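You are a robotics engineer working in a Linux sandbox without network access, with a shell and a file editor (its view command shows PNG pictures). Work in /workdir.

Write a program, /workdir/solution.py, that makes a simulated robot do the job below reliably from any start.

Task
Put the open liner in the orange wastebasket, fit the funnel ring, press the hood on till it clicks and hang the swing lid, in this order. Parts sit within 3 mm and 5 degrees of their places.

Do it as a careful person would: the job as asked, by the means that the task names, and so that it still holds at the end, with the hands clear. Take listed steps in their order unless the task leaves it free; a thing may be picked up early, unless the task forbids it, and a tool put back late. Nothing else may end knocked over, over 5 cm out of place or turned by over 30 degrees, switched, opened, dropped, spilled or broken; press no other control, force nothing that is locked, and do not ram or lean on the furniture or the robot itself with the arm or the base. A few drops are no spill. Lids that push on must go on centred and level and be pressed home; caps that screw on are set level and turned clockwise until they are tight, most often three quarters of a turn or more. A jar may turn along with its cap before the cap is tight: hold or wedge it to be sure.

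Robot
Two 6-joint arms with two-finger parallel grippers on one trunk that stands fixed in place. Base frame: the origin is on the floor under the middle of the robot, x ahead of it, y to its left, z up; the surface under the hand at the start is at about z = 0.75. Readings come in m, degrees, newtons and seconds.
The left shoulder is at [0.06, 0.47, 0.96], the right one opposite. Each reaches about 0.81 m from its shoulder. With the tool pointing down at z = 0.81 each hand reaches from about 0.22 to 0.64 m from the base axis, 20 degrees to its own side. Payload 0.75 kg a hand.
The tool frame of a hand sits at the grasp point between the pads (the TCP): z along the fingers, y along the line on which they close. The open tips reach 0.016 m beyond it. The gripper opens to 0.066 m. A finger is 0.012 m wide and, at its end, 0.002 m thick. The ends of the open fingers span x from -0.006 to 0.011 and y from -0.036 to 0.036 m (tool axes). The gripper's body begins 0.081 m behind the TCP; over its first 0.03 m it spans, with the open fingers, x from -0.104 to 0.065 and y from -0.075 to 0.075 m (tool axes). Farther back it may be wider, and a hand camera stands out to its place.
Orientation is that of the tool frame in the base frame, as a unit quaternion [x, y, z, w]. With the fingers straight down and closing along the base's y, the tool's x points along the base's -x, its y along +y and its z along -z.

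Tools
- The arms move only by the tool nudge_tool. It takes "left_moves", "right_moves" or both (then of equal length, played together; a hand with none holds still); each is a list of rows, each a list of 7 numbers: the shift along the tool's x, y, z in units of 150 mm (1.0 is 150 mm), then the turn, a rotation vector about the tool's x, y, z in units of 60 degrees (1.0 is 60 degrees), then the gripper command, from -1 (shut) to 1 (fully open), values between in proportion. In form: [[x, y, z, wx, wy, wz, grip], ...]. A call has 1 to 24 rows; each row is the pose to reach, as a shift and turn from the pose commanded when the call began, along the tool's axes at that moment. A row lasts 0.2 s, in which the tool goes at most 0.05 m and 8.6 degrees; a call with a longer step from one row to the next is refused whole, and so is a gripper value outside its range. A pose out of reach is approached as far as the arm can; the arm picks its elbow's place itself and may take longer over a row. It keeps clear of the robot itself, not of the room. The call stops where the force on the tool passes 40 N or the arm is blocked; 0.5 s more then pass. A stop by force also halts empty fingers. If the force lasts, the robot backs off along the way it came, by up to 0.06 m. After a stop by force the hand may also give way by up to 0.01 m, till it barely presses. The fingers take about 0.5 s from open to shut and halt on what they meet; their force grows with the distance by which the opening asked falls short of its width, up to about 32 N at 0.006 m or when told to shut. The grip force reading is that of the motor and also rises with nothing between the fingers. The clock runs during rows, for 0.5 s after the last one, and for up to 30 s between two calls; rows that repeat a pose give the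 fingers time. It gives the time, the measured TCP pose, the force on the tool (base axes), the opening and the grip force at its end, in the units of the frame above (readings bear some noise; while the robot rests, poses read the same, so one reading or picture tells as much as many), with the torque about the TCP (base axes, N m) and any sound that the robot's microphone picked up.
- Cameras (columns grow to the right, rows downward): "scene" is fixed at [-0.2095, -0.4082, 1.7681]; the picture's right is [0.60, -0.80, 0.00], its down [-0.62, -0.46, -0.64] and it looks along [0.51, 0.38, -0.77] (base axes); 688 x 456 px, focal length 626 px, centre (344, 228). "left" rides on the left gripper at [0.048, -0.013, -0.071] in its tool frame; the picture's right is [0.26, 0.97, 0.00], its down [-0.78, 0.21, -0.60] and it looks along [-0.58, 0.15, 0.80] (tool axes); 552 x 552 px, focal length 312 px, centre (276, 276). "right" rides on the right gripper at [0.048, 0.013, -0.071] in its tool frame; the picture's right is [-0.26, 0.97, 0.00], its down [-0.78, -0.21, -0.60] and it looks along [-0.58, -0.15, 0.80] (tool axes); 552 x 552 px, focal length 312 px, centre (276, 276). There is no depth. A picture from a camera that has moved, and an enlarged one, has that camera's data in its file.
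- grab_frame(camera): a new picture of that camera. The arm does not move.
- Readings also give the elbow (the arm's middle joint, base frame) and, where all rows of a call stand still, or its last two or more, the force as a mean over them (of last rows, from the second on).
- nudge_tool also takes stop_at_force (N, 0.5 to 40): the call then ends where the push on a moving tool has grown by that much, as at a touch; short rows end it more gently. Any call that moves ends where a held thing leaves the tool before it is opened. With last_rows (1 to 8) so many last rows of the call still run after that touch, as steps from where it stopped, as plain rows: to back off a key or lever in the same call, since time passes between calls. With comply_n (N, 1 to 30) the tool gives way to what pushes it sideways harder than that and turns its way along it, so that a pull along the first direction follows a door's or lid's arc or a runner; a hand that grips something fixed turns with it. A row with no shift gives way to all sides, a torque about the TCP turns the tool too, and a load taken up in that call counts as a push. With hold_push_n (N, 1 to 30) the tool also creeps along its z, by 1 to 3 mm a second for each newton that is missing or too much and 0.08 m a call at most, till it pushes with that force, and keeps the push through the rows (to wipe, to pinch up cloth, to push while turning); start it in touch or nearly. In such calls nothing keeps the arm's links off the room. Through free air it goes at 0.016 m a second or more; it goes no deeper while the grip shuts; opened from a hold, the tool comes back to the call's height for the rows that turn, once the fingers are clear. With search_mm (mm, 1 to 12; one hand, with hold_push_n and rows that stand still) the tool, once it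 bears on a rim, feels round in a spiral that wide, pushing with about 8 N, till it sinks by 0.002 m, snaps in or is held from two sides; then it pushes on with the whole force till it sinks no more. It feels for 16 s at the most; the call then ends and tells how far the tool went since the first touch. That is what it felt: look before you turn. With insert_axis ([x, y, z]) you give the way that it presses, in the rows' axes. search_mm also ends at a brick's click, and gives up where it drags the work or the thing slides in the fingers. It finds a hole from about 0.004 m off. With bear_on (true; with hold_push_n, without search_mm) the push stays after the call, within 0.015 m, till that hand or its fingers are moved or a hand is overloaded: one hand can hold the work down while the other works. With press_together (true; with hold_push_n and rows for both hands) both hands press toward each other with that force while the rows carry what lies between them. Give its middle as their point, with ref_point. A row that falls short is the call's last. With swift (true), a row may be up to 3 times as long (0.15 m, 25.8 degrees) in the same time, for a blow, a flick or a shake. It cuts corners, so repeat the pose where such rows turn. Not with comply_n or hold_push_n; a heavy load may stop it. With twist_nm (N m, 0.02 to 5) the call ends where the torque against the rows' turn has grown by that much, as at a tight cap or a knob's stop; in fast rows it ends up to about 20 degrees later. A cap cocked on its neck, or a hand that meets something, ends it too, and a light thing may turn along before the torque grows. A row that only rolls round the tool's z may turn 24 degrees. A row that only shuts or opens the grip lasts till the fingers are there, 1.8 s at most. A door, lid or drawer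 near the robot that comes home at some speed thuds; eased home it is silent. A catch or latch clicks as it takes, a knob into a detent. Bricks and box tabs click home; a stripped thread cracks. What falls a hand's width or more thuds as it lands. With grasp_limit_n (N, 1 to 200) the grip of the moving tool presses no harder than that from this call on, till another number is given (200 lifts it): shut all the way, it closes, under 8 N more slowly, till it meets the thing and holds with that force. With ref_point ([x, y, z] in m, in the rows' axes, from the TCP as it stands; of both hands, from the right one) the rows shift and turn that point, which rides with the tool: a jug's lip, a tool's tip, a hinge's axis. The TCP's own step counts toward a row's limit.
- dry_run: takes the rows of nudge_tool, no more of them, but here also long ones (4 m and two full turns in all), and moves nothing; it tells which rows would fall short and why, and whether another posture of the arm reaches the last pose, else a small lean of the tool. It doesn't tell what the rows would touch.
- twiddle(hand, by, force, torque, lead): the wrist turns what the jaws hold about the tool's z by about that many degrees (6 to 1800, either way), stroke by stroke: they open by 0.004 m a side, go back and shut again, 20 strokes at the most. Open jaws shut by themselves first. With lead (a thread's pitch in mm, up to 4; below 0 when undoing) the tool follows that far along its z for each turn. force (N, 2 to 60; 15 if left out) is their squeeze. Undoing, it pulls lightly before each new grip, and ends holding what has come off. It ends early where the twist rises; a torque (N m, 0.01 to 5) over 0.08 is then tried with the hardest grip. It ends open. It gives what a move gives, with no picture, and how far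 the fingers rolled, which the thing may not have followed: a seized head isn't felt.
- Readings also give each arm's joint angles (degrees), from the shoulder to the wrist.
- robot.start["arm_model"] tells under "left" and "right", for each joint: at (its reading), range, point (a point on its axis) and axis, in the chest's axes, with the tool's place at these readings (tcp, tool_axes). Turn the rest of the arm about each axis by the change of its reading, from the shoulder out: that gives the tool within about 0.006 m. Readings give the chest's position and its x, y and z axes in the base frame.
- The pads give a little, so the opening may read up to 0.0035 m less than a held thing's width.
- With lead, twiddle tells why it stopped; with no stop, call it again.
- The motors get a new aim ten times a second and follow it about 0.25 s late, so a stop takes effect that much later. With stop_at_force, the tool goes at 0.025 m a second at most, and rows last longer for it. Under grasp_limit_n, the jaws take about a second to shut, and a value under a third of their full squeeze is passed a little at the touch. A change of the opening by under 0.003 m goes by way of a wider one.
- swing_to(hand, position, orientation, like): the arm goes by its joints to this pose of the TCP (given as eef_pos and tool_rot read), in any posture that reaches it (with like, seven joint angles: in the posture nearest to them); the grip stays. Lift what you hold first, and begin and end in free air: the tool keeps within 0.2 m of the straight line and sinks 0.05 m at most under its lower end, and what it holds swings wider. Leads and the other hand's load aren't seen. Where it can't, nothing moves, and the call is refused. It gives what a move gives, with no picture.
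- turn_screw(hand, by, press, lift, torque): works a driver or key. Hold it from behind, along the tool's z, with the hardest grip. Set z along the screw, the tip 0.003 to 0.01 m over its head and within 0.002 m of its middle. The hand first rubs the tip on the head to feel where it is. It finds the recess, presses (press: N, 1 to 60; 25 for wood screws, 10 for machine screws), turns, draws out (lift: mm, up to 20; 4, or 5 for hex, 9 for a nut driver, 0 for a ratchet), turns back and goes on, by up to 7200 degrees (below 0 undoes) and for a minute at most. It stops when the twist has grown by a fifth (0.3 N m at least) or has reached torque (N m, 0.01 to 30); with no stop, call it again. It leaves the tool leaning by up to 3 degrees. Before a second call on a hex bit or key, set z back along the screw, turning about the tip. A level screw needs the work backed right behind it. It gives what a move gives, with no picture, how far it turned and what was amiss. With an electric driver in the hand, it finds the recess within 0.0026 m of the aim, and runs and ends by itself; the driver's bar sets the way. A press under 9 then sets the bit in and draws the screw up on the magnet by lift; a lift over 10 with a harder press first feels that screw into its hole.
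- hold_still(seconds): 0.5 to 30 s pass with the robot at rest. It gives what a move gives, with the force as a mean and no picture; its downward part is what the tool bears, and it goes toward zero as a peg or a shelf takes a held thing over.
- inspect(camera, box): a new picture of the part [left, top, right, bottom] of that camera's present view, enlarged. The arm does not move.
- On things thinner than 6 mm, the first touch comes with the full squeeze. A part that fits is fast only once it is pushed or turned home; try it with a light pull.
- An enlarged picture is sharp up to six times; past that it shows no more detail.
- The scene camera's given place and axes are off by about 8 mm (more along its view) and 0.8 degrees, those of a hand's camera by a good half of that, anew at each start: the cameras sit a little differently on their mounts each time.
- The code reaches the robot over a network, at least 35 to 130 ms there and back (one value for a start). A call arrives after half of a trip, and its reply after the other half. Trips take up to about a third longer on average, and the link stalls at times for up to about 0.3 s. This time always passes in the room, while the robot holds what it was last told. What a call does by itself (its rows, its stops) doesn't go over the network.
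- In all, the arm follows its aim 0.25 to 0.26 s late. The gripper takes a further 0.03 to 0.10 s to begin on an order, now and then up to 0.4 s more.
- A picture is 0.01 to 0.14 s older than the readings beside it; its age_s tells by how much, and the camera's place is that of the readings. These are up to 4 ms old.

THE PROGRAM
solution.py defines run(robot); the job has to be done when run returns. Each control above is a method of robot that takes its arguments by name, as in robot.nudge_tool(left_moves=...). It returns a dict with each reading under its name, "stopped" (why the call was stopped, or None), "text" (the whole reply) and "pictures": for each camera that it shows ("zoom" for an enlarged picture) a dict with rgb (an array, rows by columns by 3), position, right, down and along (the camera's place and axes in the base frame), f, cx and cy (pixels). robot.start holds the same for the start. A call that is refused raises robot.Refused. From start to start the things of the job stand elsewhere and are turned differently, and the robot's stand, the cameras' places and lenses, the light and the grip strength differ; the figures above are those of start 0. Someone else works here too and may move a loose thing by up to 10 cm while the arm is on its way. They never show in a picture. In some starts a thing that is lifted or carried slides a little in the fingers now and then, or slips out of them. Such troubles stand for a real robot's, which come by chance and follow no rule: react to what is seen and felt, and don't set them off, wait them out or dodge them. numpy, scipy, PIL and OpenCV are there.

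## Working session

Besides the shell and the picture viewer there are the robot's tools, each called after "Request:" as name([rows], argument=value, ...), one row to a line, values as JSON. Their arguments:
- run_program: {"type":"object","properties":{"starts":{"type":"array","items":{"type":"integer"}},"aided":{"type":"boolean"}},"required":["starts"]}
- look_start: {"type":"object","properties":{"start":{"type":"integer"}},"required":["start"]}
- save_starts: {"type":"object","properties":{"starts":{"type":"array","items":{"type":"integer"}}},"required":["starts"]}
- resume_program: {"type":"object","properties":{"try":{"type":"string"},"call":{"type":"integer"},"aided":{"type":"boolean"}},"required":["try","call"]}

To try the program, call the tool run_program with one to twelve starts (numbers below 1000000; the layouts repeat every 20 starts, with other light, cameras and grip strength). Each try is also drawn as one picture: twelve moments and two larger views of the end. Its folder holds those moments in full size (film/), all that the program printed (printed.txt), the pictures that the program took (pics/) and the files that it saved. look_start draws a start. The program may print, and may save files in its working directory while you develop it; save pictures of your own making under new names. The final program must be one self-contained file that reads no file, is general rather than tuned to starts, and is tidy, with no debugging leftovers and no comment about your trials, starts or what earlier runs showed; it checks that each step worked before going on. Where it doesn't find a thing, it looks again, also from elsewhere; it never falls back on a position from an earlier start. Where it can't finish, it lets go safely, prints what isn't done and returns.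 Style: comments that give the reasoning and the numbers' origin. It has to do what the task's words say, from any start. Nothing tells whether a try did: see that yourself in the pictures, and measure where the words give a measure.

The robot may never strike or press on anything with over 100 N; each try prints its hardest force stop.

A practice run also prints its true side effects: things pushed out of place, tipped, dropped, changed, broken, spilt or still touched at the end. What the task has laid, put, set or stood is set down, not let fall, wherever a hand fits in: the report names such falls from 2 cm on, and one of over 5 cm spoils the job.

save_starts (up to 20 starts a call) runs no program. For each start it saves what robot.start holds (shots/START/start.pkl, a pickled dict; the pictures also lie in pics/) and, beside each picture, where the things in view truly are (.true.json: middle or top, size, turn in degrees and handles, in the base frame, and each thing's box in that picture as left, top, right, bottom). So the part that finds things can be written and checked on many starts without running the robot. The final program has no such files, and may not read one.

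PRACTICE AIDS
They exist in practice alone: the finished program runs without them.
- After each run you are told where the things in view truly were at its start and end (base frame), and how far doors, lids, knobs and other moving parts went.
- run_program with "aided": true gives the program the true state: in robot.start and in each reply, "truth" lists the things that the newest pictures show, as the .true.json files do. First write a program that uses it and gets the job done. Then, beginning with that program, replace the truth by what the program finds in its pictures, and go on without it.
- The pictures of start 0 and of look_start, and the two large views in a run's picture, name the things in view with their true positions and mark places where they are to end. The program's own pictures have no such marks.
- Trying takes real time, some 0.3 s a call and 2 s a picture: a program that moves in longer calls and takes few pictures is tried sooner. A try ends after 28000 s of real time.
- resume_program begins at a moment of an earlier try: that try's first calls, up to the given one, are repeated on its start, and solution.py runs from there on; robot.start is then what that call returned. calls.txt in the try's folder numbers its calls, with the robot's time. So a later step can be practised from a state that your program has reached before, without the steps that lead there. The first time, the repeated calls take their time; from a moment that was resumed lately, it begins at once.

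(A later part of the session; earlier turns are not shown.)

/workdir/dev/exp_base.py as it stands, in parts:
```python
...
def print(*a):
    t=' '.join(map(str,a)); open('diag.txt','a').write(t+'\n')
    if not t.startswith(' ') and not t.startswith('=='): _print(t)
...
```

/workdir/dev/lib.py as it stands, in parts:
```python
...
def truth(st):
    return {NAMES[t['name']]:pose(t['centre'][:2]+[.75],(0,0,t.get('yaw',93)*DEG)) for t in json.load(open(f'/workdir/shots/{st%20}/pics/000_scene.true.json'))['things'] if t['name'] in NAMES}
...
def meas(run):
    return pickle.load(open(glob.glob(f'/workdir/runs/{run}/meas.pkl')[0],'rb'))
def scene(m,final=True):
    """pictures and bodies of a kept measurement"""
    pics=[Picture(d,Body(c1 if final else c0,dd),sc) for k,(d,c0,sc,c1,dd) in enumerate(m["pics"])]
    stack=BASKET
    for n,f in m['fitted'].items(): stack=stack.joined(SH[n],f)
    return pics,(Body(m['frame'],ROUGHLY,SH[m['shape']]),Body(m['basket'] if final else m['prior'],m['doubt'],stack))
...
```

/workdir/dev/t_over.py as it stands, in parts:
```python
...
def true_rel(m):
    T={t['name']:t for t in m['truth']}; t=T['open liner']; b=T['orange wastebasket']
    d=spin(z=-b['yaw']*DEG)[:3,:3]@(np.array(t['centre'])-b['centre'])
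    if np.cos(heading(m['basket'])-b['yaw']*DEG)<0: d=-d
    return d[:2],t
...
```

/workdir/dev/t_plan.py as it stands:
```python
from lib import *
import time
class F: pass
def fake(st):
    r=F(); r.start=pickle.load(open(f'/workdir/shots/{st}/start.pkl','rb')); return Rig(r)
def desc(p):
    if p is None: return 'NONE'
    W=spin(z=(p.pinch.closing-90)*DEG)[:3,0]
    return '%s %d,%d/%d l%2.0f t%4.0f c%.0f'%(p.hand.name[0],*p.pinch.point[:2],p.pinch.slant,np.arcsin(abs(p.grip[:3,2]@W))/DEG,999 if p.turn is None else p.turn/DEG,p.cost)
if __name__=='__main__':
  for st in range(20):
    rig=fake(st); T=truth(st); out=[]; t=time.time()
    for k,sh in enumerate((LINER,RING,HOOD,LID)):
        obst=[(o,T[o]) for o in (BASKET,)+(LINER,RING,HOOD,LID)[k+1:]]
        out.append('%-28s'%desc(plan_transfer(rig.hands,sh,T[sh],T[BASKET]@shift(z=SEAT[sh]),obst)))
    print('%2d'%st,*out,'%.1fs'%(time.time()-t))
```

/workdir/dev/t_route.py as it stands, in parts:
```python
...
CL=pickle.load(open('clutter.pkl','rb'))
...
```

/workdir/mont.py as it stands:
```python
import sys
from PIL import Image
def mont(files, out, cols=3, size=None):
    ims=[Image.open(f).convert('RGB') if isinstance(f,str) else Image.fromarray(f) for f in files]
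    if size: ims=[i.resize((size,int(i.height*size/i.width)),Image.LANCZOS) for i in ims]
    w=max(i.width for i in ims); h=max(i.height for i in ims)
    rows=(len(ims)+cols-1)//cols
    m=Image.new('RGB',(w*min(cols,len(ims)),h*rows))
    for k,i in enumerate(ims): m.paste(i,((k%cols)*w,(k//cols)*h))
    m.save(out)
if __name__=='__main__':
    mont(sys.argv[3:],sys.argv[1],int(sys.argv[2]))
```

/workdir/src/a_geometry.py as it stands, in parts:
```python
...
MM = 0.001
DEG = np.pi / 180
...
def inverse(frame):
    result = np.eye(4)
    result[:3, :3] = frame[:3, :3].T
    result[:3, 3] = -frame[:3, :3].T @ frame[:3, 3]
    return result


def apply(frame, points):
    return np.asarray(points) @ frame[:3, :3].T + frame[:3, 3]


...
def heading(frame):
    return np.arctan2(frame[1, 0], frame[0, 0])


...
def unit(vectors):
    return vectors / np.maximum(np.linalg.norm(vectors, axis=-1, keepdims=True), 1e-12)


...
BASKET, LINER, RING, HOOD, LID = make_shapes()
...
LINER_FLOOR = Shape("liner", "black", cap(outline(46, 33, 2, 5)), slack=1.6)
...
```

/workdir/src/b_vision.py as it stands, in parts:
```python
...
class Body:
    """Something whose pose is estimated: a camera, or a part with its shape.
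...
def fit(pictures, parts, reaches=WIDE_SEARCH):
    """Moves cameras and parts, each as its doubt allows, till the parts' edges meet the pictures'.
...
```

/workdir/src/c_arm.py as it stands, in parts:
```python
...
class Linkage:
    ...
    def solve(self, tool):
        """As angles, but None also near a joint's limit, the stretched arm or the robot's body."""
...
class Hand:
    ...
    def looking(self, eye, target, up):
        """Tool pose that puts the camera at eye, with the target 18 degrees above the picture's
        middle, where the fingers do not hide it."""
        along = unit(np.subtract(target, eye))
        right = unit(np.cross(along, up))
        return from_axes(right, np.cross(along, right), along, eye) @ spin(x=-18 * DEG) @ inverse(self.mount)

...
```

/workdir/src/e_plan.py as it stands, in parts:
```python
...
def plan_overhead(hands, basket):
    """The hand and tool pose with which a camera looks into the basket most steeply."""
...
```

View /workdir/v/see.png

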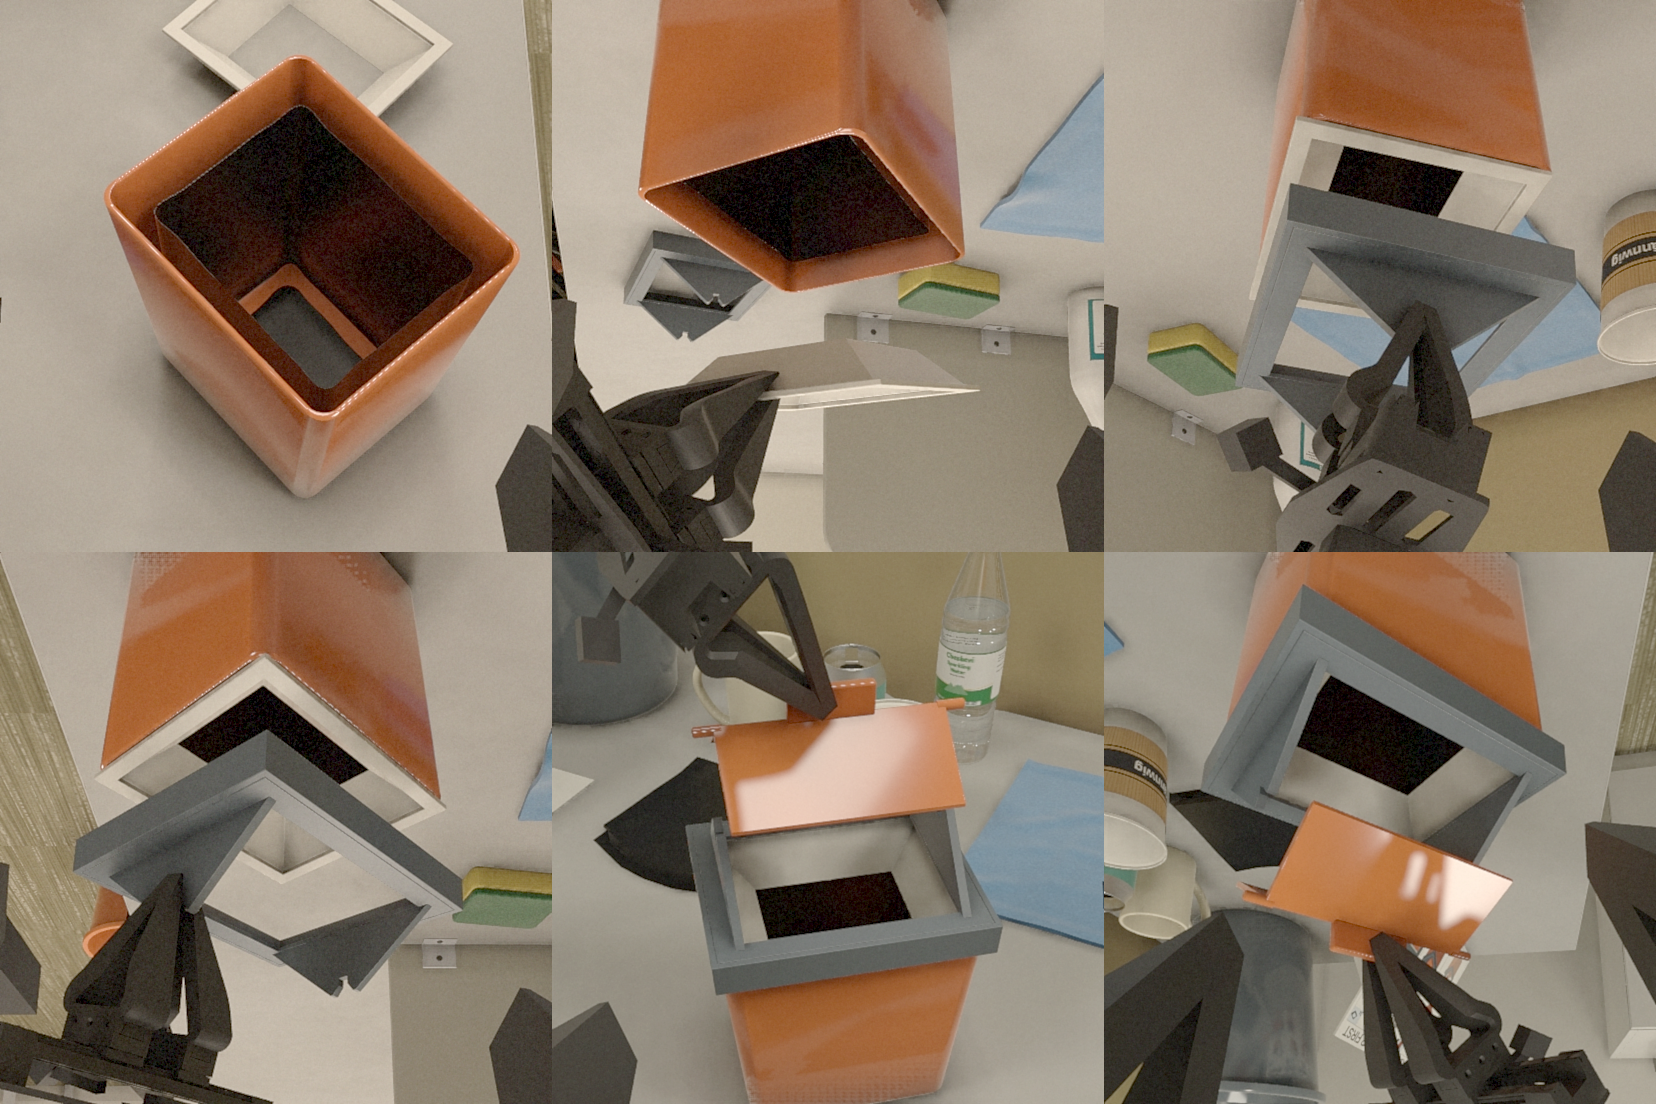

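```bash
cd /workdir/dev; python3 - <<'E'
from t_route import *
rig=fake(0); L=rig.left.linkage; print(L.upper,L.fore,L.palm)
for st in range(20):
    T=truth(st); m=np.mean([f[:2,3] for f in T.values()],0); cx,cy=T[LINER][0,3]+.30,T[LINER][1,3]-.085
    c=CL.get(st,{})
    print(st,m.round(3),'div x %.3f y %.3f'%(cx-.12-m[0],cy-.615-m[1]),'cup',np.round([cx,cy]-m,3), 'true cup',c.get('paper cup',{}).get('centre'),round(cx,3),round(cy,3), 'leaf', (np.array(c['basket leaflet']['centre'][:2])-m).round(3) if 'basket leaflet' in c else None)
E
cat sub.py
```

```text
0.3058728330532151 0.30003834754910913 0.19974230898835632
0 [0.334 0.032] div x 0.166 y -0.527 cup [0.286 0.088] true cup [0.62, 0.12, 0.806] 0.62 0.12 leaf [0.132 0.564]
1 [0.393 0.011] div x 0.157 y -0.506 cup [0.277 0.109] true cup [0.67, 0.12, 0.806] 0.67 0.12 leaf [0.126 0.584]
2 [ 0.409 -0.061] div x 0.141 y -0.484 cup [0.261 0.131] true cup [0.67, 0.07, 0.806] 0.67 0.07 leaf [0.115 0.587]
3 [ 0.486 -0.119] div x 0.164 y -0.526 cup [0.284 0.089] true cup [0.77, -0.03, 0.806] 0.77 -0.03 leaf [0.128 0.571]
4 [ 0.379 -0.056] div x 0.171 y -0.539 cup [0.291 0.076] true cup [0.67, 0.02, 0.806] 0.67 0.02 leaf [0.138 0.533]
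5 [ 0.452 -0.096] div x 0.148 y -0.499 cup [0.268 0.116] true cup [0.72, 0.02, 0.806] 0.72 0.02 leaf [0.122 0.588]
6 [0.491 0.01 ] div x 0.159 y -0.505 cup [0.279 0.11 ] true cup None 0.77 0.12 leaf None
7 [ 0.438 -0.143] div x 0.162 y -0.502 cup [0.282 0.113] true cup [0.72, -0.03, 0.806] 0.72 -0.03 leaf [0.12  0.556]
8 [0.37  0.005] div x 0.130 y -0.500 cup [0.25  0.115] true cup [0.62, 0.12, 0.806] 0.62 0.12 leaf [0.104 0.573]
9 [0.401 0.011] div x 0.149 y -0.506 cup [0.269 0.109] true cup [0.67, 0.12, 0.806] 0.67 0.12 leaf [0.117 0.56 ]
10 [ 0.389 -0.039] div x 0.161 y -0.506 cup [0.281 0.109] true cup [0.67, 0.07, 0.806] 0.67 0.07 leaf [0.137 0.55 ]
11 [0.418 0.049] div x 0.182 y -0.544 cup [0.302 0.071] true cup [0.72, 0.12, 0.806] 0.72 0.12 leaf [0.123 0.517]
12 [ 0.37  -0.105] div x 0.180 y -0.490 cup [0.3   0.125] true cup [0.67, 0.02, 0.806] 0.67 0.02 leaf [0.151 0.592]
13 [ 0.39  -0.159] div x 0.160 y -0.486 cup [0.28  0.129] true cup [0.67, -0.03, 0.806] 0.67 -0.03 leaf [0.077 0.601]
14 [ 0.442 -0.022] div x 0.158 y -0.473 cup [0.278 0.142] true cup None 0.72 0.12 leaf None
15 [ 0.394 -0.099] div x 0.156 y -0.496 cup [0.276 0.119] true cup [0.67, 0.02, 0.806] 0.67 0.02 leaf [0.098 0.569]
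16 [ 0.336 -0.008] div x 0.164 y -0.487 cup [0.284 0.128] true cup [0.62, 0.12, 0.806] 0.62 0.12 leaf [0.086 0.579]
17 [ 0.45  -0.001] div x 0.150 y -0.494 cup [0.27  0.121] true cup None 0.72 0.12 leaf None
18 [ 0.439 -0.079] div x 0.161 y -0.516 cup [0.281 0.099] true cup [0.72, 0.02, 0.806] 0.72 0.02 leaf [0.118 0.56 ]
19 [ 0.32  -0.097] div x 0.180 y -0.498 cup [0.3   0.117] true cup [0.62, 0.02, 0.806] 0.62 0.02 leaf [0.146 0.598]
def sub(p,*pairs):
    p='/workdir/src/'+p; s=open(p).read()
    for a,b in zip(pairs[::2],pairs[1::2]):
        assert s.count(a)==1,(p,s.count(a),a)
        s=s.replace(a,b)
    open(p,'w').write(s)
def method(p,name,new):
    """replaces a def (to the next def/section of the same or lower indent)"""
    import re
    p='/workdir/src/'+p; s=open(p).read()
    m=re.search(r'^( *)def %s\(.*?(?=\n\n(?:\n|\1(?:def |# ---))|\Z)'%name,s,re.S|re.M); assert m,name
    open(p,'w').write(s[:m.start()]+new.strip('\n')+s[m.end():]+('\n' if m.end()==len(s) else ''))
```

```bash
cd /workdir/dev; cat t_over2.py; cat exp_base.py dev.py; grep -n "options" ../src/c_arm.py ../src/d_rig.py; grep -h "went in" ../runs/0{38,39,40,41}*/diag.txt | wc -l
```

```text
from lib import *
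from t_over import true_rel
def floor_shape(a=46,b=33,z=2,slack=1.6):
    f=Shape("liner","black",cap(outline(a,b,z,5)),slack=slack)
    f.triangles,f.painted,f.size=LINER.triangles,LINER.painted,LINER.size
    return f
ims=[]
for a in sys.argv[1:]:
  for k,m in enumerate(meas(a)):
    if m['shape']!='liner' or m['held'] or len(m['pics'])!=1: continue
    d,t=true_rel(m); out=[]
    for sh in (LINER,floor_shape(),floor_shape(45,32),floor_shape(47,34)):
        pics,(part,st)=scene(m,False); part=Body(m['starts'][0],NUDGED,sh)
        fit(pics,(part,st)); rel=inverse(st.pose)@part.pose
        out.append('%5.1f %5.1f y%4.1f s%.2f/%.2f'%(*((rel[:2,3]-d)/MM),heading(rel)/DEG,agreement(pics,part,(part,st)),agreement(pics,st,(part,st))))
        if len(out)==2: ims.append(draw(pics[0],(part,st)))
    print(a,k,(d/MM).round(1),' | '.join(out))
mont(ims,'/workdir/v/see.png',2 if len(ims)<=4 else 4,size=None if len(ims)<=4 else 400)

import pickle as _pk, time
_print=print
def print(*a):
    t=' '.join(map(str,a)); open('diag.txt','a').write(t+'\n')
    if not t.startswith(' ') and not t.startswith('=='): _print(t)
class Log:
    """Development wrapper: records every call."""
    def __init__(s, robot):
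        s._r = robot; s.start = robot.start; s.Refused = robot.Refused; s.log = [('start', {}, robot.start)]
    def __getattr__(s, name):
        def call(**kw):
            r = getattr(s._r, name)(**kw); s.log.append((name, kw, r))
            if r.get('heard') or r.get('stopped'): print('  !!', len(s.log)-1, name, r.get('heard'), r.get('stopped'))
            return r
        return call
    def save(s): _pk.dump(s.log, open('log.pkl', 'wb'))
def toolT(s,h): return pose(s[h+'_eef_pos'],Rotation.from_quat(s[h+'_tool_rot']).as_rotvec())
_run = run
def run(robot):
    np.set_printoptions(suppress=True, linewidth=200)
    robot = Log(robot)
    try: main(robot)
    finally: robot.save(); _pk.dump(KEPT, open('meas.pkl','wb')); print('cpu', round(time.process_time()))
def fmt(v): return '[%s | %s]'%(' '.join('%.1f'%x for x in v[:3]/MM),' '.join('%.1f'%x for x in v[3:]/DEG))
def show(name,T): print(name, (T[:3,3]/MM).round(1), (Rotation.from_matrix(T[:3,:3]).as_euler('xyz')/DEG).round(1))
TN={'liner':'open liner','funnel ring':'funnel ring','hood':'basket hood','swing lid':'swing lid'}
def tru(r,shape):
    T={t['name']:t for t in r.get('truth',[])}; t=T.get(TN[shape.name]); b=T.get('orange wastebasket')
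    if t and b:
        d=spin(z=-b['yaw']*DEG)[:3,:3]@(np.array(t['centre'])-b['centre'])/MM
        print('   TRUE',shape.name,d.round(1),'yaw',(t['yaw']-b['yaw']+90)%180-90 if 'yaw' in t else '','tilt',t.get('tilt',''),b['tilt'],t.get('top_z',''),'basket',b['centre'],b['yaw'])
def desc(p):
    if p is None: return 'NONE'
    W=spin(z=(p.pinch.closing-90)*DEG)[:3,0]
    return '%s %d,%d/%d l%2.0f t%4.0f c%.0f'%(p.hand.name[0],*p.pinch.point[:2],p.pinch.slant,np.arcsin(abs(p.grip[:3,2]@W))/DEG,999 if p.turn is None else p.turn/DEG,p.cost)
KEPT=[]
def keep(job,shape,pictures,cameras,starts,doubt,frame,basket):
    KEPT.append(dict(shape=shape.name,pics=[(dict(rgb=p.rgb,f=p.focal,cx=p.centre[0]+.5,cy=p.centre[1]+.5),c,p.screens,p.camera.pose,p.camera.doubt) for p,c in zip(pictures,cameras)],
        starts=starts,doubt=doubt,prior=job.basket,frame=frame,basket=basket,fitted={s.name:f for s,f in job.fitted.items()},truth=job.rig.reading.get('truth'),call=len(job.rig.robot.log),
        tool=job.rig.other(job.observer).tool(),held=job.plan is not None))
import io as _io
STATES=[]
class _P(_pk.Pickler):
    def persistent_id(s,o):
        if isinstance(o,Log): return 'ROBOT'
        if isinstance(o,type) and globals().get(o.__name__) is o: return o.__name__
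        if isinstance(o,Shape):
            for n in ('BASKET','LINER','RING','HOOD','LID'):
                if globals()[n] is o: return n
def checkpoint(job,label,args):
    b=_io.BytesIO(); _P(b).dump((job,args)); r=job.rig.robot
    k=len(r.log)-1+r.__dict__.get("base",0); STATES.append((k,label,b.getvalue())); print("  @",k,label)
def restore(robot,run,call,label=None):
    class U(_pk.Unpickler):
        def persistent_load(s,n): return robot if n=='ROBOT' else globals()[n]
    robot.start=_pk.load(open('/workdir/runs/%s/states.pkl'%run,'rb'))[0]; _START.append(robot.start)
    return U(_io.BytesIO([b for c,l,b in _pk.load(open('/workdir/runs/%s/states.pkl'%run,'rb'))[1] if c==call and label in (None,l)][-1])).load()
def _wrap(name):
    f=getattr(Job,name)
    def g(s,*a): checkpoint(s,name,a); return f(s,*a)
    setattr(Job,name,g)
for _n in ('complete','pick','insert','release','inspect','press','take_stock'): _wrap(_n)
_run2=run
def run(robot):
    try: _run2(robot)
    finally: _pk.dump((_START[0] if _START else robot.start,STATES),open('states.pkl','wb'))
_START=[]
def resume(robot,*cands):
    def gap(c): return abs(float(open('/workdir/runs/%s/calls.txt'%c[0]).read().split('\n')[c[1]-1].split()[1])-robot.start['time_s'])
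    c=min(cands,key=gap); print('resumed',c,'%.2f'%gap(c)); now=robot.start
    job,args=restore(robot,*c); robot.base=c[1]
    if 'left_eef_pos' in now: job.rig.reading=now
    return job,args
main = _run
../src/c_arm.py:133:    def play(self, path, **options):
../src/c_arm.py:135:            self.rig.send({self: path[k:k + 24]}, **options)
../src/c_arm.py:188:    def grip(self, opening, **options):
../src/c_arm.py:190:        self.play([self.aim] * 4, **options)
../src/d_rig.py:40:    def send(self, paths, **options):
../src/d_rig.py:44:                **{hand.name + "_moves": hand.rows(path) for hand, path in paths.items()}, **options)
93
```

```bash
cd /workdir/dev; python3 - <<'E'
import glob,re
for f in sorted(glob.glob('/workdir/runs/0[34][0-9]*/diag.txt')):
    if f<'/workdir/runs/036': continue
    cur=None; out=[]
    for l in open(f):
        if l.startswith('== ') and 'nudge' not in l: cur=l.split()[1]
        if cur=='hood' and 'went in' in l: out.append(l.strip()[8:])
        if cur=='hood' and l.startswith('  sits'): out.append('   '+l.strip())
    print(f.split('/')[3],*out,sep='\n    ')
E
```

```text
036_start125
037_start125
038_start143
    [-1.5 -3.0 0.3 | -0.4 -0.2 0.8] highest 1.1 [4.0, 3.5, -0.6]
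       sits [1.1 -1.4 2.4 | -0.0 0.3 0.4]
038_start144
    [-2.6 1.2 -1.0 | -1.9 0.2 0.3] highest 1.6 [2.3, 3.4, -1.2]
       sits [-1.2 -0.9 3.3 | -0.3 -0.2 -0.1]
038_start147
    [-2.2 -1.7 -2.4 | 0.1 0.2 -0.2] highest -1.9 [1.4, 1.0, -1.5]
       sits [-0.1 0.7 2.8 | -0.2 -0.1 -0.2]
038_start149
    [0.4 -0.2 1.6 | 0.2 -0.1 0.4] highest 1.9 [1.5, 2.9, -1.3]
       sits [1.1 -1.5 3.9 | -0.3 0.7 0.4]
038_start152
    [-2.7 2.1 -1.1 | -0.4 -0.6 -0.4] highest 0.2 [0.1, -0.7, -2.1]
       sits [1.6 0.8 3.2 | 0.5 0.9 -0.5]
038_start154
    [1.8 -1.0 -0.3 | 0.0 -0.2 -1.1] highest 0.1 [3.6, 4.6, -0.5]
       sits [0.3 3.0 5.5 | 0.3 -0.1 -1.3]
039_start155
    [2.8 2.3 1.7 | 0.8 0.4 0.1] highest 3.2 [2.7, 2.9, 0.3]
       sits [0.3 -4.4 4.8 | -0.3 -0.1 -0.4]
039_start156
    [2.1 -3.0 -2.4 | 1.1 -0.1 -0.4] highest -1.0 [4.4, 5.7, 0.4]
       sits [1.3 -1.4 2.8 | 1.0 0.5 -1.8]
039_start158
    [1.5 -1.2 0.0 | -0.0 0.1 0.6] highest 0.2 [4.9, 4.5, 0.2]
       sits [1.1 -0.3 3.5 | -0.0 -0.3 0.9]
039_start163
039_start167
    [2.3 -2.3 -1.9 | 0.5 -0.4 -0.1] highest -0.7 [5.0, 4.5, -0.7]
       sits [1.1 0.2 3.0 | 0.0 0.6 -0.2]
039_start174
    [-0.5 1.7 4.0 | -0.8 1.1 0.6] highest 6.5 [2.9, 2.1, 0.5]
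    [-0.6 1.8 -0.3 | -0.7 0.8 0.7] highest 1.6 [-0.2, -0.8, -2.8]
       sits [-1.1 1.6 3.6 | 0.2 0.0 -0.1]
040_start159
    [-3.3 -3.7 -0.9 | -0.4 0.1 0.5] highest -0.2 [1.8, 2.9, -0.8]
       sits [1.4 2.4 1.9 | -0.5 0.0 0.8]
040_start160
    [-1.7 3.6 1.3 | -0.5 1.1 -1.2] highest 3.4 [4.3, 6.7, 0.0]
       sits [0.2 -1.3 2.4 | 0.5 -0.1 -0.1]
040_start161
    [-3.1 2.1 -1.5 | -0.3 0.6 -1.0] highest -0.3 [-2.3, -2.3, -2.9]
       sits [1.1 -0.2 3.4 | 0.4 0.4 -1.5]
040_start162
    [2.3 -3.4 3.2 | 0.4 -0.9 -0.5] highest 4.9 [1.3, 3.4, 0.0]
       sits [0.8 -1.1 2.8 | 0.6 0.2 -0.9]
040_start183
    [-5.4 -0.4 10.4 | -0.2 -0.5 -0.5] highest 11.3 [4.1, 4.4, 9.9]
    [-0.8 0.9 -1.0 | 0.4 0.2 0.3] highest -0.3 [-1.1, -0.8, -1.1]
       sits [1.1 -0.3 2.7 | -0.1 0.4 0.6]
040_start203
    [-0.9 2.0 -1.7 | -0.2 0.3 -0.0] highest -1.1 [5.3, 5.3, 0.2]
       sits [1.2 1.0 2.9 | -0.3 0.3 -0.2]
041_start164
    [-1.2 -2.7 4.6 | -1.4 0.1 -0.0] highest 6.3 [-0.9, -0.9, -0.5]
    [-1.4 -2.8 2.4 | -1.1 0.2 0.0] highest 4.0 [0.7, 0.4, -0.8]
       sits [1.3 2.8 2.4 | -0.4 0.5 -0.5]
041_start165
    [-2.4 3.2 -1.8 | -0.2 0.8 0.1] highest -0.5 [-0.2, -0.5, -0.7]
       sits [-0.2 1.5 0.7 | -0.7 -0.2 0.1]
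041_start166
    [2.4 -3.9 -0.7 | 1.0 -0.2 -0.9] highest 0.8 [-0.2, 0.0, -1.6]
       sits [1.1 -2.2 2.4 | 0.8 0.2 -0.5]
041_start168
    [2.9 2.9 -1.1 | 0.8 -0.1 0.1] highest -0.1 [-0.4, 0.6, -0.6]
       sits [1.3 0.8 2.5 | -0.0 0.3 0.0]
041_start169
    [-3.4 5.2 -0.9 | -0.6 -0.3 0.2] highest 0.3 [-0.5, 1.4, -1.6]
       sits [1.2 -3.5 2.0 | 1.0 0.7 0.3]
041_start170
    [-2.6 1.7 -3.5 | -0.3 0.2 1.0] highest -2.9 [0.7, 0.6, -1.4]
       sits [-0.9 1.3 1.4 | -0.3 0.2 1.3]
041_start171
    [-3.1 1.7 6.3 | -0.3 0.9 0.5] highest 7.8 [-1.4, -1.8, -0.8]
    [-3.5 -0.2 4.3 | -0.3 1.0 -1.5] highest 6.1 [2.4, 3.0, 0.6]
    [-2.4 0.2 5.1 | -0.5 1.1 0.0] highest 7.2 [1.1, 4.6, 1.0]
    [-3.7 1.2 3.3 | -0.1 1.4 0.3] highest 5.4 [0.7, 1.4, 0.0]
       sits [2.6 -0.4 3.2 | 1.0 -0.1 -0.5]
041_start172
    [-2.7 1.3 -0.3 | -0.5 -0.1 -0.7] highest 0.5 [0.6, -0.9, -2.9]
       sits [0.6 1.5 4.3 | 0.8 0.3 -0.3]
041_start173
    [-2.5 -2.5 -1.3 | -0.3 0.1 0.1] highest -0.7 [1.5, 2.3, -1.0]
       sits [0.3 2.5 3.8 | 0.3 0.2 0.2]
041_start175
    [1.5 3.7 -1.8 | -0.3 -0.2 -1.2] highest -1.1 [-2.6, -1.2, -2.9]
       sits [0.5 -3.8 3.6 | -0.1 -0.0 -1.1]
041_start177
    [-0.9 1.4 1.6 | -0.3 0.2 0.4] highest 2.3 [0.2, 0.8, -1.7]
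       sits [1.1 -1.1 0.3 | 0.0 -0.2 0.9]
041_start223
    [-0.8 0.8 -0.2 | 0.5 0.0 0.0] highest 0.4 [-1.3, -1.6, -2.8]
       sits [1.8 -1.2 3.1 | -0.1 0.4 0.9]
```

```bash
cd /workdir/dev; sed -n 1,14p t_over.py; cat > t_over3.py <<'E'
from lib import *
from t_over import true_rel
rows=[]
for f in sorted(glob.glob('/workdir/runs/0[34][0-9]*/meas.pkl')):
    run=f.split('/')[3]
    if run<'038': continue
    for k,m in enumerate(meas(run)):
        if m['shape']!='liner' or m['held'] or len(m['pics'])!=1: continue
        d,t=true_rel(m); rel=inverse(m['basket'])@m['frame']; cam=inverse(m['basket'])@m['pics'][0][3]
        e=(rel[:2,3]-d)/MM; a=unit(cam[:2,3])
        rows.append((run,k,m)); print(run,k,'true',(d/MM).round(1),'meas',(rel[:2,3]/MM).round(1),'yaw %.1f'%(heading(rel)/DEG),'err',e.round(1),'toward cam %.1f side %.1f'%(e@a,np.cross(a,e)),'cam',(cam[:3,3]/MM).round())
pickle.dump(rows,open('over.pkl','wb'))
E
python3 t_over3.py 2>&1 | grep -v Deprec
```

```text
from lib import *
def true_rel(m):
    T={t['name']:t for t in m['truth']}; t=T['open liner']; b=T['orange wastebasket']
    d=spin(z=-b['yaw']*DEG)[:3,:3]@(np.array(t['centre'])-b['centre'])
    if np.cos(heading(m['basket'])-b['yaw']*DEG)<0: d=-d
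    return d[:2],t
if __name__=='__main__':
  ims=[]
  for a in sys.argv[1:]:
    run,k=a.split(':'); m=meas(run)[int(k)]; pics,(part,st)=scene(m); p=pics[0]
    d,t=true_rel(m); rel=inverse(st.pose)@part.pose; print(d/MM,rel[:2,3]/MM,t)
    L=st.pose@shift(*d,.004)@spin(z=heading(rel))
    im=cv2.resize(np.uint8(255*(p.rgb/255)**.55),None,fx=2,fy=2,interpolation=cv2.INTER_CUBIC)
    for F,loop,col in ((L,outline(60.8,47.5,132),(0,255,0)),(L,outline(60.5,46.8,2.5),(0,255,255)),(st.pose,outline(65,52.5,4),(255,0,255))):
  rows.append((run,k,m)); print(run,k,'true',(d/MM).round(1),'meas',(rel[:2,3]/MM).round(1),'yaw %.1f'%(heading(rel)/DEG),'err',e.round(1),'toward cam %.1f side %.1f'%(e@a,np.cross(a,e)),'cam',(cam[:3,3]/MM).round())
038_start143 2 true [2.9 6.5] meas [3.2 4.6] yaw -0.3 err [ 0.3 -1.9] toward cam -1.6 side -1.0 cam [  8.  19. 412.]
038_start143 3 true [1.3 4.8] meas [1.3 3.7] yaw -0.9 err [ 0.1 -1.1] toward cam -1.0 side -0.4 cam [  6.  15. 408.]
038_start143 4 true [-3.7  3.9] meas [-2.7  2. ] yaw -1.3 err [ 1.1 -1.8] toward cam -1.6 side -1.4 cam [  3.  16. 409.]
038_start143 5 true [1.5 1.7] meas [ 2.9 -0.6] yaw 0.3 err [ 1.4 -2.3] toward cam -1.2 side -2.4 cam [  9.  15. 411.]
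038_start143 6 true [-4.8  1.3] meas [-1.9 -0.6] yaw -1.1 err [ 2.9 -1.9] toward cam -0.3 side -3.5 cam [  8.  15. 410.]
038_start144 3 true [-1.1  2. ] meas [-1.3  0.9] yaw 1.9 err [-0.3 -1.1] toward cam -1.0 side -0.4 cam [ 15.  21. 426.]
038_start147 3 true [3.2 5.9] meas [3.4 5.3] yaw -1.4 err [ 0.2 -0.6] toward cam -0.6 side 0.3 cam [-18.  19. 423.]
038_start147 4 true [1.1 3. ] meas [0.9 2.9] yaw 0.8 err [-0.2 -0.1] toward cam 0.1 side 0.2 cam [-19.  17. 423.]
038_start147 5 true [0.1 3. ] meas [1.  2.8] yaw 0.7 err [ 0.9 -0.2] toward cam -0.8 side -0.4 cam [-20.  17. 422.]
038_start147 6 true [0.1 3. ] meas [0.7 2.2] yaw 0.6 err [ 0.6 -0.8] toward cam -1.0 side 0.3 cam [-21.  15. 423.]
038_start147 7 true [0.1 3. ] meas [0.7 2.1] yaw 0.5 err [ 0.6 -0.9] toward cam -1.0 side 0.3 cam [-20.  16. 422.]
038_start149 3 true [-0.2 -3.2] meas [ 0.2 -3.7] yaw 1.9 err [ 0.4 -0.6] toward cam -0.4 side -0.6 cam [  9.  23. 428.]
038_start149 4 true [-0.2 -3.2] meas [ 0.1 -4.4] yaw 1.8 err [ 0.3 -1.3] toward cam -1.1 side -0.6 cam [  8.  27. 428.]
038_start149 5 true [-0.2 -3.2] meas [-0.5 -2.5] yaw 1.4 err [-0.3  0.7] toward cam 0.5 side 0.5 cam [  9.  24. 429.]
038_start149 6 true [ 1.7 -2.7] meas [ 1.6 -3.8] yaw 0.7 err [-0.1 -1.2] toward cam -1.1 side -0.2 cam [  9.  29. 427.]
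038_start149 7 true [ 1.7 -2.7] meas [ 1.4 -3.4] yaw 0.7 err [-0.3 -0.7] toward cam -0.8 side 0.1 cam [  9.  28. 428.]
038_start149 8 true [ 1.7 -2.7] meas [ 1.2 -1.8] yaw 0.7 err [-0.5  0.8] toward cam 0.6 side 0.8 cam [  9.  26. 428.]
038_start152 2 true [-1.8  1.4] meas [-1.5  1.7] yaw -3.1 err [0.3 0.4] toward cam -0.5 side -0.1 cam [-18. -17. 426.]
038_start152 3 true [-2.   0.4] meas [-1.8  0.7] yaw -2.4 err [0.2 0.4] toward cam -0.4 side -0.1 cam [-18. -18. 425.]
038_start152 4 true [-0.2 -1. ] meas [-0.2  0. ] yaw -1.2 err [-0.  1.] toward cam -0.7 side -0.7 cam [-17. -17. 423.]
038_start154 3 true [-1.   0.2] meas [-0.5  1.2] yaw -0.6 err [0.5 1. ] toward cam -1.1 side -0.3 cam [-17. -19. 422.]
039_start155 4 true [ 6.3 -4.6] meas [ 5.7 -4.3] yaw 0.2 err [-0.6  0.3] toward cam -0.1 side 0.6 cam [ 12.  21. 422.]
039_start155 5 true [ 1.2 -4.9] meas [ 0.4 -5.2] yaw 0.3 err [-0.8 -0.4] toward cam -0.6 side 0.7 cam [  8.  23. 424.]
039_start155 6 true [ 1.  -3.9] meas [ 1.2 -3.9] yaw 0.5 err [ 0.2 -0. ] toward cam 0.0 side -0.2 cam [  9.  27. 425.]
039_start155 7 true [ 1.2 -0.7] meas [ 1. -1.] yaw 0.3 err [-0.2 -0.2] toward cam -0.3 side 0.1 cam [ 10.  25. 426.]
039_start156 2 true [-2.8  0.5] meas [-1.3  0.9] yaw -1.3 err [1.5 0.3] toward cam -1.5 side -0.1 cam [-20.  -4. 416.]
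039_start158 3 true [-0.7 -1.2] meas [-0.3 -0.9] yaw 1.7 err [0.4 0.3] toward cam 0.4 side -0.3 cam [  9.  25. 426.]
039_start167 3 true [2.1 1.9] meas [2.3 1.3] yaw -0.0 err [ 0.2 -0.6] toward cam -0.6 side 0.3 cam [-18.  16. 424.]
039_start167 4 true [2.1 1.9] meas [2.  1.3] yaw -0.0 err [-0.1 -0.6] toward cam -0.3 side 0.5 cam [-21.  18. 424.]
039_start167 5 true [1.1 1.9] meas [1.4 1.1] yaw -0.1 err [ 0.3 -0.8] toward cam -0.8 side 0.4 cam [-16.  17. 421.]
039_start174 2 true [-2.7  1.6] meas [-1.6  2.7] yaw -1.8 err [1.1 1.1] toward cam -1.6 side 0.1 cam [-16. -17. 426.]
039_start174 3 true [-2.7  1.6] meas [-1.8  2.4] yaw -1.3 err [1.  0.8] toward cam -1.2 side 0.2 cam [-16. -17. 425.]
039_start174 4 true [-2.7  1.6] meas [-1.7  2.4] yaw -1.5 err [1.1 0.8] toward cam -1.3 side 0.3 cam [-17. -20. 423.]
039_start174 5 true [-3.1 -0.4] meas [-2.7  0.9] yaw 0.1 err [0.5 1.2] toward cam -1.2 side -0.5 cam [-17. -19. 427.]
039_start174 6 true [-0.8  1.2] meas [-0.   1.9] yaw -1.0 err [0.7 0.7] toward cam -1.0 side 0.2 cam [-14. -19. 426.]
040_start159 3 true [1.7 1.5] meas [1.2 1.1] yaw -2.6 err [-0.5 -0.4] toward cam 0.5 side 0.5 cam [-23.   3. 426.]
040_start159 4 true [0.7 1.2] meas [0.9 1.2] yaw -2.3 err [ 0.2 -0. ] toward cam -0.2 side 0.0 cam [-24.   4. 425.]
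040_start160 2 true [2. 1.] meas [2.2 0.5] yaw -1.8 err [ 0.2 -0.5] toward cam -0.4 side 0.3 cam [-22.  13. 425.]
040_start160 3 true [2. 1.] meas [1.8 0.5] yaw -1.5 err [-0.2 -0.5] toward cam -0.1 side 0.6 cam [-23.  12. 425.]
040_start160 4 true [1. 1.] meas [1.1 0.3] yaw -1.3 err [ 0.1 -0.7] toward cam -0.4 side 0.5 cam [-24.  12. 423.]
040_start161 2 true [ 3.3 -2.2] meas [ 3.1 -2.3] yaw 0.5 err [-0.2 -0.1] toward cam 0.0 side 0.2 cam [-11.  25. 427.]
040_start161 3 true [ 2.8 -3.1] meas [ 2.5 -2.3] yaw 0.6 err [-0.2  0.8] toward cam 0.8 side -0.1 cam [-12.  25. 428.]
040_start161 4 true [ 3.3 -2.2] meas [ 2.5 -2. ] yaw 0.4 err [-0.8  0.2] toward cam 0.6 side 0.6 cam [-12.  26. 427.]
040_start161 5 true [ 0.8 -4.2] meas [ 0.4 -3. ] yaw -0.3 err [-0.4  1.2] toward cam 1.2 side -0.2 cam [-14.  26. 428.]
040_start161 6 true [ 1.7 -1.1] meas [ 1.5 -0.8] yaw 0.4 err [-0.2  0.3] toward cam 0.4 side 0.0 cam [-14.  27. 427.]
040_start162 3 true [3. 2.] meas [2.6 1.5] yaw -0.4 err [-0.4 -0.5] toward cam -0.0 side 0.7 cam [-19.  15. 424.]
040_start162 4 true [2. 2.] meas [1.8 0.9] yaw -0.8 err [-0.2 -1.1] toward cam -0.4 side 1.0 cam [-21.  13. 427.]
040_start162 5 true [1. 1.] meas [0.5 0.4] yaw -1.6 err [-0.5 -0.6] toward cam 0.0 side 0.8 cam [-21.  16. 425.]
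040_start183 3 true [ 2.4 -3.4] meas [ 2.1 -3.7] yaw -0.9 err [-0.3 -0.3] toward cam -0.4 side 0.1 cam [ 10.  18. 412.]
040_start183 4 true [ 2.4 -3.4] meas [ 2.2 -3.1] yaw -0.6 err [-0.2  0.3] toward cam 0.2 side 0.3 cam [  7.  19. 413.]
040_start183 5 true [ 2.4 -3.4] meas [ 2.  -2.9] yaw -0.5 err [-0.4  0.5] toward cam 0.3 side 0.6 cam [  8.  20. 413.]
040_start183 6 true [ 2.6 -1.2] meas [ 2.6 -1.1] yaw 0.4 err [0. 0.] toward cam 0.0 side -0.0 cam [  7.  21. 413.]
040_start183 7 true [-0.6 -1.3] meas [-0.  -1.3] yaw 0.7 err [ 0.6 -0.1] toward cam 0.1 side -0.6 cam [  6.  21. 413.]
040_start203 3 true [-1.  -5.7] meas [-0.4 -5.2] yaw -0.0 err [0.7 0.5] toward cam 0.7 side -0.4 cam [  9.  18. 415.]
040_start203 4 true [ 0.1 -3.2] meas [ 0.2 -3. ] yaw 0.5 err [0.1 0.2] toward cam 0.2 side -0.0 cam [  9.  20. 416.]
040_start203 5 true [ 0.7 -1.9] meas [ 0.6 -1.9] yaw 0.6 err [-0.2 -0. ] toward cam -0.1 side 0.1 cam [  8.  22. 413.]
040_start203 6 true [ 0.4 -0.9] meas [ 0.9 -0.3] yaw 0.5 err [0.5 0.7] toward cam 0.8 side -0.2 cam [  9.  22. 418.]
041_start164 3 true [-1.1  2. ] meas [-0.8  1.9] yaw -1.8 err [ 0.3 -0. ] toward cam -0.1 side 0.2 cam [-12. -17. 414.]
041_start164 4 true [-2.   0.9] meas [-1.5  1.2] yaw -0.7 err [0.5 0.2] toward cam -0.5 side 0.3 cam [-13. -20. 420.]
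041_start165 3 true [4.1 3. ] meas [3.1 1.5] yaw -0.5 err [-1.  -1.5] toward cam -1.3 side 1.3 cam [ -4.  24. 418.]
041_start165 4 true [0.6 2.1] meas [0.1 1.1] yaw -0.4 err [-0.5 -1. ] toward cam -0.9 side 0.7 cam [ -4.  23. 416.]
041_start166 3 true [1.1 2.8] meas [1.  1.6] yaw 1.5 err [-0.1 -1.2] toward cam -0.5 side -1.1 cam [ 34.  13. 359.]
041_start168 2 true [-0.2  3.2] meas [0.4 3.1] yaw -1.5 err [ 0.6 -0. ] toward cam -0.6 side -0.1 cam [-23.   6. 421.]
041_start168 3 true [-0.7  1.9] meas [-0.2  2.2] yaw -0.6 err [0.5 0.4] toward cam -0.5 side -0.5 cam [-25.   4. 421.]
041_start168 4 true [-2.2  0.2] meas [-1.2  0.4] yaw 0.4 err [1.  0.2] toward cam -1.0 side -0.4 cam [-23.   5. 421.]
041_start169 2 true [ 1.  -3.9] meas [ 0.4 -4.3] yaw 0.3 err [-0.5 -0.4] toward cam -0.5 side 0.4 cam [  8.  25. 425.]
041_start169 3 true [ 0.7 -2.9] meas [ 0.5 -3.8] yaw 0.3 err [-0.2 -0.9] toward cam -0.9 side -0.1 cam [  8.  26. 426.]
041_start169 4 true [ 0.5 -1.9] meas [-0.1 -1.1] yaw -0.5 err [-0.6  0.9] toward cam 0.6 side 0.8 cam [  9.  25. 426.]
041_start170 2 true [0.9 0.5] meas [ 0.6 -0.2] yaw -0.8 err [-0.2 -0.8] toward cam -0.8 side 0.2 cam [  2.  21. 414.]
041_start171 2 true [-0.7  1.2] meas [0.2 0.9] yaw -1.5 err [ 0.9 -0.3] toward cam -0.9 side -0.4 cam [-20.  18. 426.]
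041_start172 3 true [2.7 3.5] meas [2.2 3.4] yaw -2.5 err [-0.5 -0.1] toward cam 0.5 side -0.3 cam [-19. -17. 425.]
041_start172 4 true [ 1.  -0.2] meas [0.5 0.6] yaw -0.4 err [-0.5  0.8] toward cam -0.2 side -0.9 cam [-19. -18. 423.]
041_start173 3 true [ 2.6 -2.5] meas [ 1.  -1.2] yaw 0.3 err [-1.6  1.4] toward cam 0.5 side -2.0 cam [-22. -15. 422.]
041_start175 3 true [7.3 8. ] meas [5.5 6. ] yaw -0.4 err [-1.7 -2. ] toward cam -2.6 side 0.6 cam [ 13.  25. 424.]
041_start175 4 true [4.9 1.2] meas [3.  0.4] yaw 1.4 err [-1.9 -0.8] toward cam -1.3 side 1.6 cam [  8.  26. 425.]
041_start175 5 true [1.9 0.5] meas [1.4 0. ] yaw 1.1 err [-0.6 -0.5] toward cam -0.7 side 0.3 cam [ 12.  21. 422.]
041_start177 3 true [ 2.5 -1.9] meas [ 2.8 -1.9] yaw -1.9 err [0.3 0. ] toward cam -0.1 side -0.3 cam [ -8.  26. 420.]
041_start177 4 true [ 1.6 -1.6] meas [ 1.1 -1.8] yaw -1.3 err [-0.5 -0.2] toward cam -0.1 side 0.5 cam [ -6.  26. 422.]
041_start177 5 true [ 1.6 -1.6] meas [ 0.9 -1.5] yaw -1.1 err [-0.7  0.1] toward cam 0.3 side 0.6 cam [ -8.  26. 421.]
041_start223 3 true [ 1.4 -3.7] meas [ 0.9 -2.9] yaw -1.8 err [-0.5  0.8] toward cam 0.5 side 0.8 cam [  8.  18. 411.]
041_start223 4 true [ 3.5 -0.8] meas [ 2.9 -0.9] yaw 0.5 err [-0.6 -0.1] toward cam -0.4 side 0.5 cam [  9.  18. 412.]
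041_start223 5 true [ 1.7 -1.5] meas [ 1.5 -1.3] yaw -0.1 err [-0.1  0.2] toward cam 0.2 side 0.2 cam [  8.  18. 412.]
```

```bash
cd /workdir/dev; cat > t_over4.py <<'E'
from lib import *
from t_over import true_rel
from multiprocessing import Pool
rows=pickle.load(open('over.pkl','rb'))
def one(r):
    run,k,m=r; d,t=true_rel(m); out=[]
    for ld,cd,slack in VAR:
        pics,(part,st)=scene(m,False); sh=copy.copy(LINER_FLOOR); sh.slack=slack*MM
        part=Body(m['starts'][0],(ld*MM,ld*MM,.3*MM,.3*DEG,.3*DEG,3*DEG),sh)
        pics[0].camera.doubt=np.array((cd[0]*MM,)*3+(cd[1]*DEG,)*3)
        fit(pics,(part,st)); rel=inverse(st.pose)@part.pose
        out.append(np.r_[(rel[:2,3]-d)/MM,heading(rel)/DEG])
    cam=(inverse(m['basket'])@m['pics'][0][3])[:2,3]
    return d/MM,unit(cam),np.array(out)
VAR=[(3,(4,1.2),1.6),(10,(4,1.2),1.6),(10,(4,.5),1.6),(10,(4,.25),1.6),(10,(8,3),1.6),(10,(4,1.2),1.0),(3,(4,.5),1.6)]
if __name__=='__main__':
    with Pool(2) as p: R=p.map(one,rows)
    D=np.array([r[0] for r in R]); A=np.array([r[1] for r in R]); E=np.array([r[2] for r in R])
    pickle.dump((D,A,E),open('over4.pkl','wb'))
    for i,v in enumerate(VAR):
        e=E[:,i,:2]; n=np.linalg.norm(e,axis=1)
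        X=np.c_[D.ravel(),A.ravel()]; c=np.linalg.lstsq(X,e.ravel(),rcond=None)[0]
        print(v,'rms %.2f p90 %.2f max %.2f'%(np.sqrt((n**2).mean()),np.percentile(n,90),n.max()),'shrink, toward',c.round(2),'rest %.2f'%(np.sqrt(2)*(e.ravel()-X@c).std()))
E
time python3 t_over4.py
```

```text
(3, (4, 1.2), 1.6) rms 1.08 p90 1.59 max 3.41 shrink, toward [-0.18 -0.46] rest 0.76
(10, (4, 1.2), 1.6) rms 1.06 p90 1.57 max 3.20 shrink, toward [-0.04 -0.54] rest 0.90
(10, (4, 0.5), 1.6) rms 0.99 p90 1.34 max 3.05 shrink, toward [-0.03 -0.51] rest 0.84
(10, (4, 0.25), 1.6) rms 0.98 p90 1.39 max 2.93 shrink, toward [-0.03 -0.48] rest 0.85
(10, (8, 3), 1.6) rms 1.18 p90 1.72 max 3.21 shrink, toward [-0.01 -0.6 ] rest 1.01
(10, (4, 1.2), 1.0) rms 1.09 p90 1.60 max 3.46 shrink, toward [-0.03 -0.56] rest 0.93
(3, (4, 0.5), 1.6) rms 0.97 p90 1.39 max 3.44 shrink, toward [-0.14 -0.44] rest 0.73
real	1m37.799s
user	2m46.636s
sys	0m6.224s
```

```bash
cd /workdir/dev; python3 - <<'E'
from t_plan import *
for st in range(20):
    rig=fake(st); T=truth(st); out=[]
    for h in rig.hands:
        _,tool=plan_overhead([h],T[BASKET]); e=(tool@h.mount)[:3,3]-apply(T[BASKET],(0,0,.14))
        n=0
        for up in (1,-1):
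            n+= h.linkage.solve(h.looking((tool@h.mount)[:3,3],apply(T[BASKET],(0,0,.14)),(0,0,up))) is not None
        out.append('%s el %.0f d %.2f ups %d'%(h.name,np.arcsin(unit(e)[2])/DEG,np.linalg.norm(e),n))
    print(st,T[BASKET][:2,3],out)
E
```

```text
0 [0.395 0.02 ] ['left el 85 d 0.28 ups 1', 'right el 85 d 0.28 ups 1']
1 [0.398 0.026] ['left el 85 d 0.28 ups 1', 'right el 85 d 0.28 ups 1']
2 [ 0.445 -0.03 ] ['left el 85 d 0.28 ups 1', 'right el 85 d 0.28 ups 1']
3 [ 0.484 -0.098] ['left el 75 d 0.28 ups 1', 'right el 85 d 0.28 ups 1']
4 [ 0.433 -0.065] ['left el 85 d 0.22 ups 1', 'right el 85 d 0.28 ups 1']
5 [ 0.463 -0.069] ['left el 80 d 0.28 ups 1', 'right el 85 d 0.28 ups 1']
6 [0.572 0.012] ['left el 80 d 0.22 ups 1', 'right el 75 d 0.28 ups 1']
7 [ 0.389 -0.097] ['left el 85 d 0.22 ups 1', 'right el 85 d 0.28 ups 1']
8 [0.416 0.029] ['left el 85 d 0.28 ups 1', 'right el 85 d 0.28 ups 1']
9 [0.419 0.024] ['left el 85 d 0.28 ups 1', 'right el 85 d 0.28 ups 1']
10 [ 0.377 -0.003] ['left el 85 d 0.28 ups 1', 'right el 85 d 0.28 ups 1']
11 [0.397 0.046] ['left el 85 d 0.28 ups 1', 'right el 85 d 0.28 ups 1']
12 [ 0.341 -0.09 ] ['left el 85 d 0.28 ups 1', 'right el 85 d 0.28 ups 1']
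13 [ 0.404 -0.097] ['left el 80 d 0.28 ups 1', 'right el 85 d 0.28 ups 1']
14 [0.451 0.008] ['left el 85 d 0.28 ups 1', 'right el 85 d 0.28 ups 1']
15 [ 0.4 -0.1] ['left el 80 d 0.28 ups 1', 'right el 85 d 0.28 ups 1']
16 [0.32  0.033] ['left el 85 d 0.28 ups 1', 'right el 85 d 0.28 ups 1']
17 [0.502 0.048] ['left el 85 d 0.28 ups 1', 'right el 80 d 0.28 ups 1']
18 [ 0.494 -0.045] ['left el 80 d 0.28 ups 1', 'right el 85 d 0.28 ups 1']
19 [ 0.344 -0.057] ['left el 85 d 0.28 ups 1', 'right el 85 d 0.28 ups 1']
```

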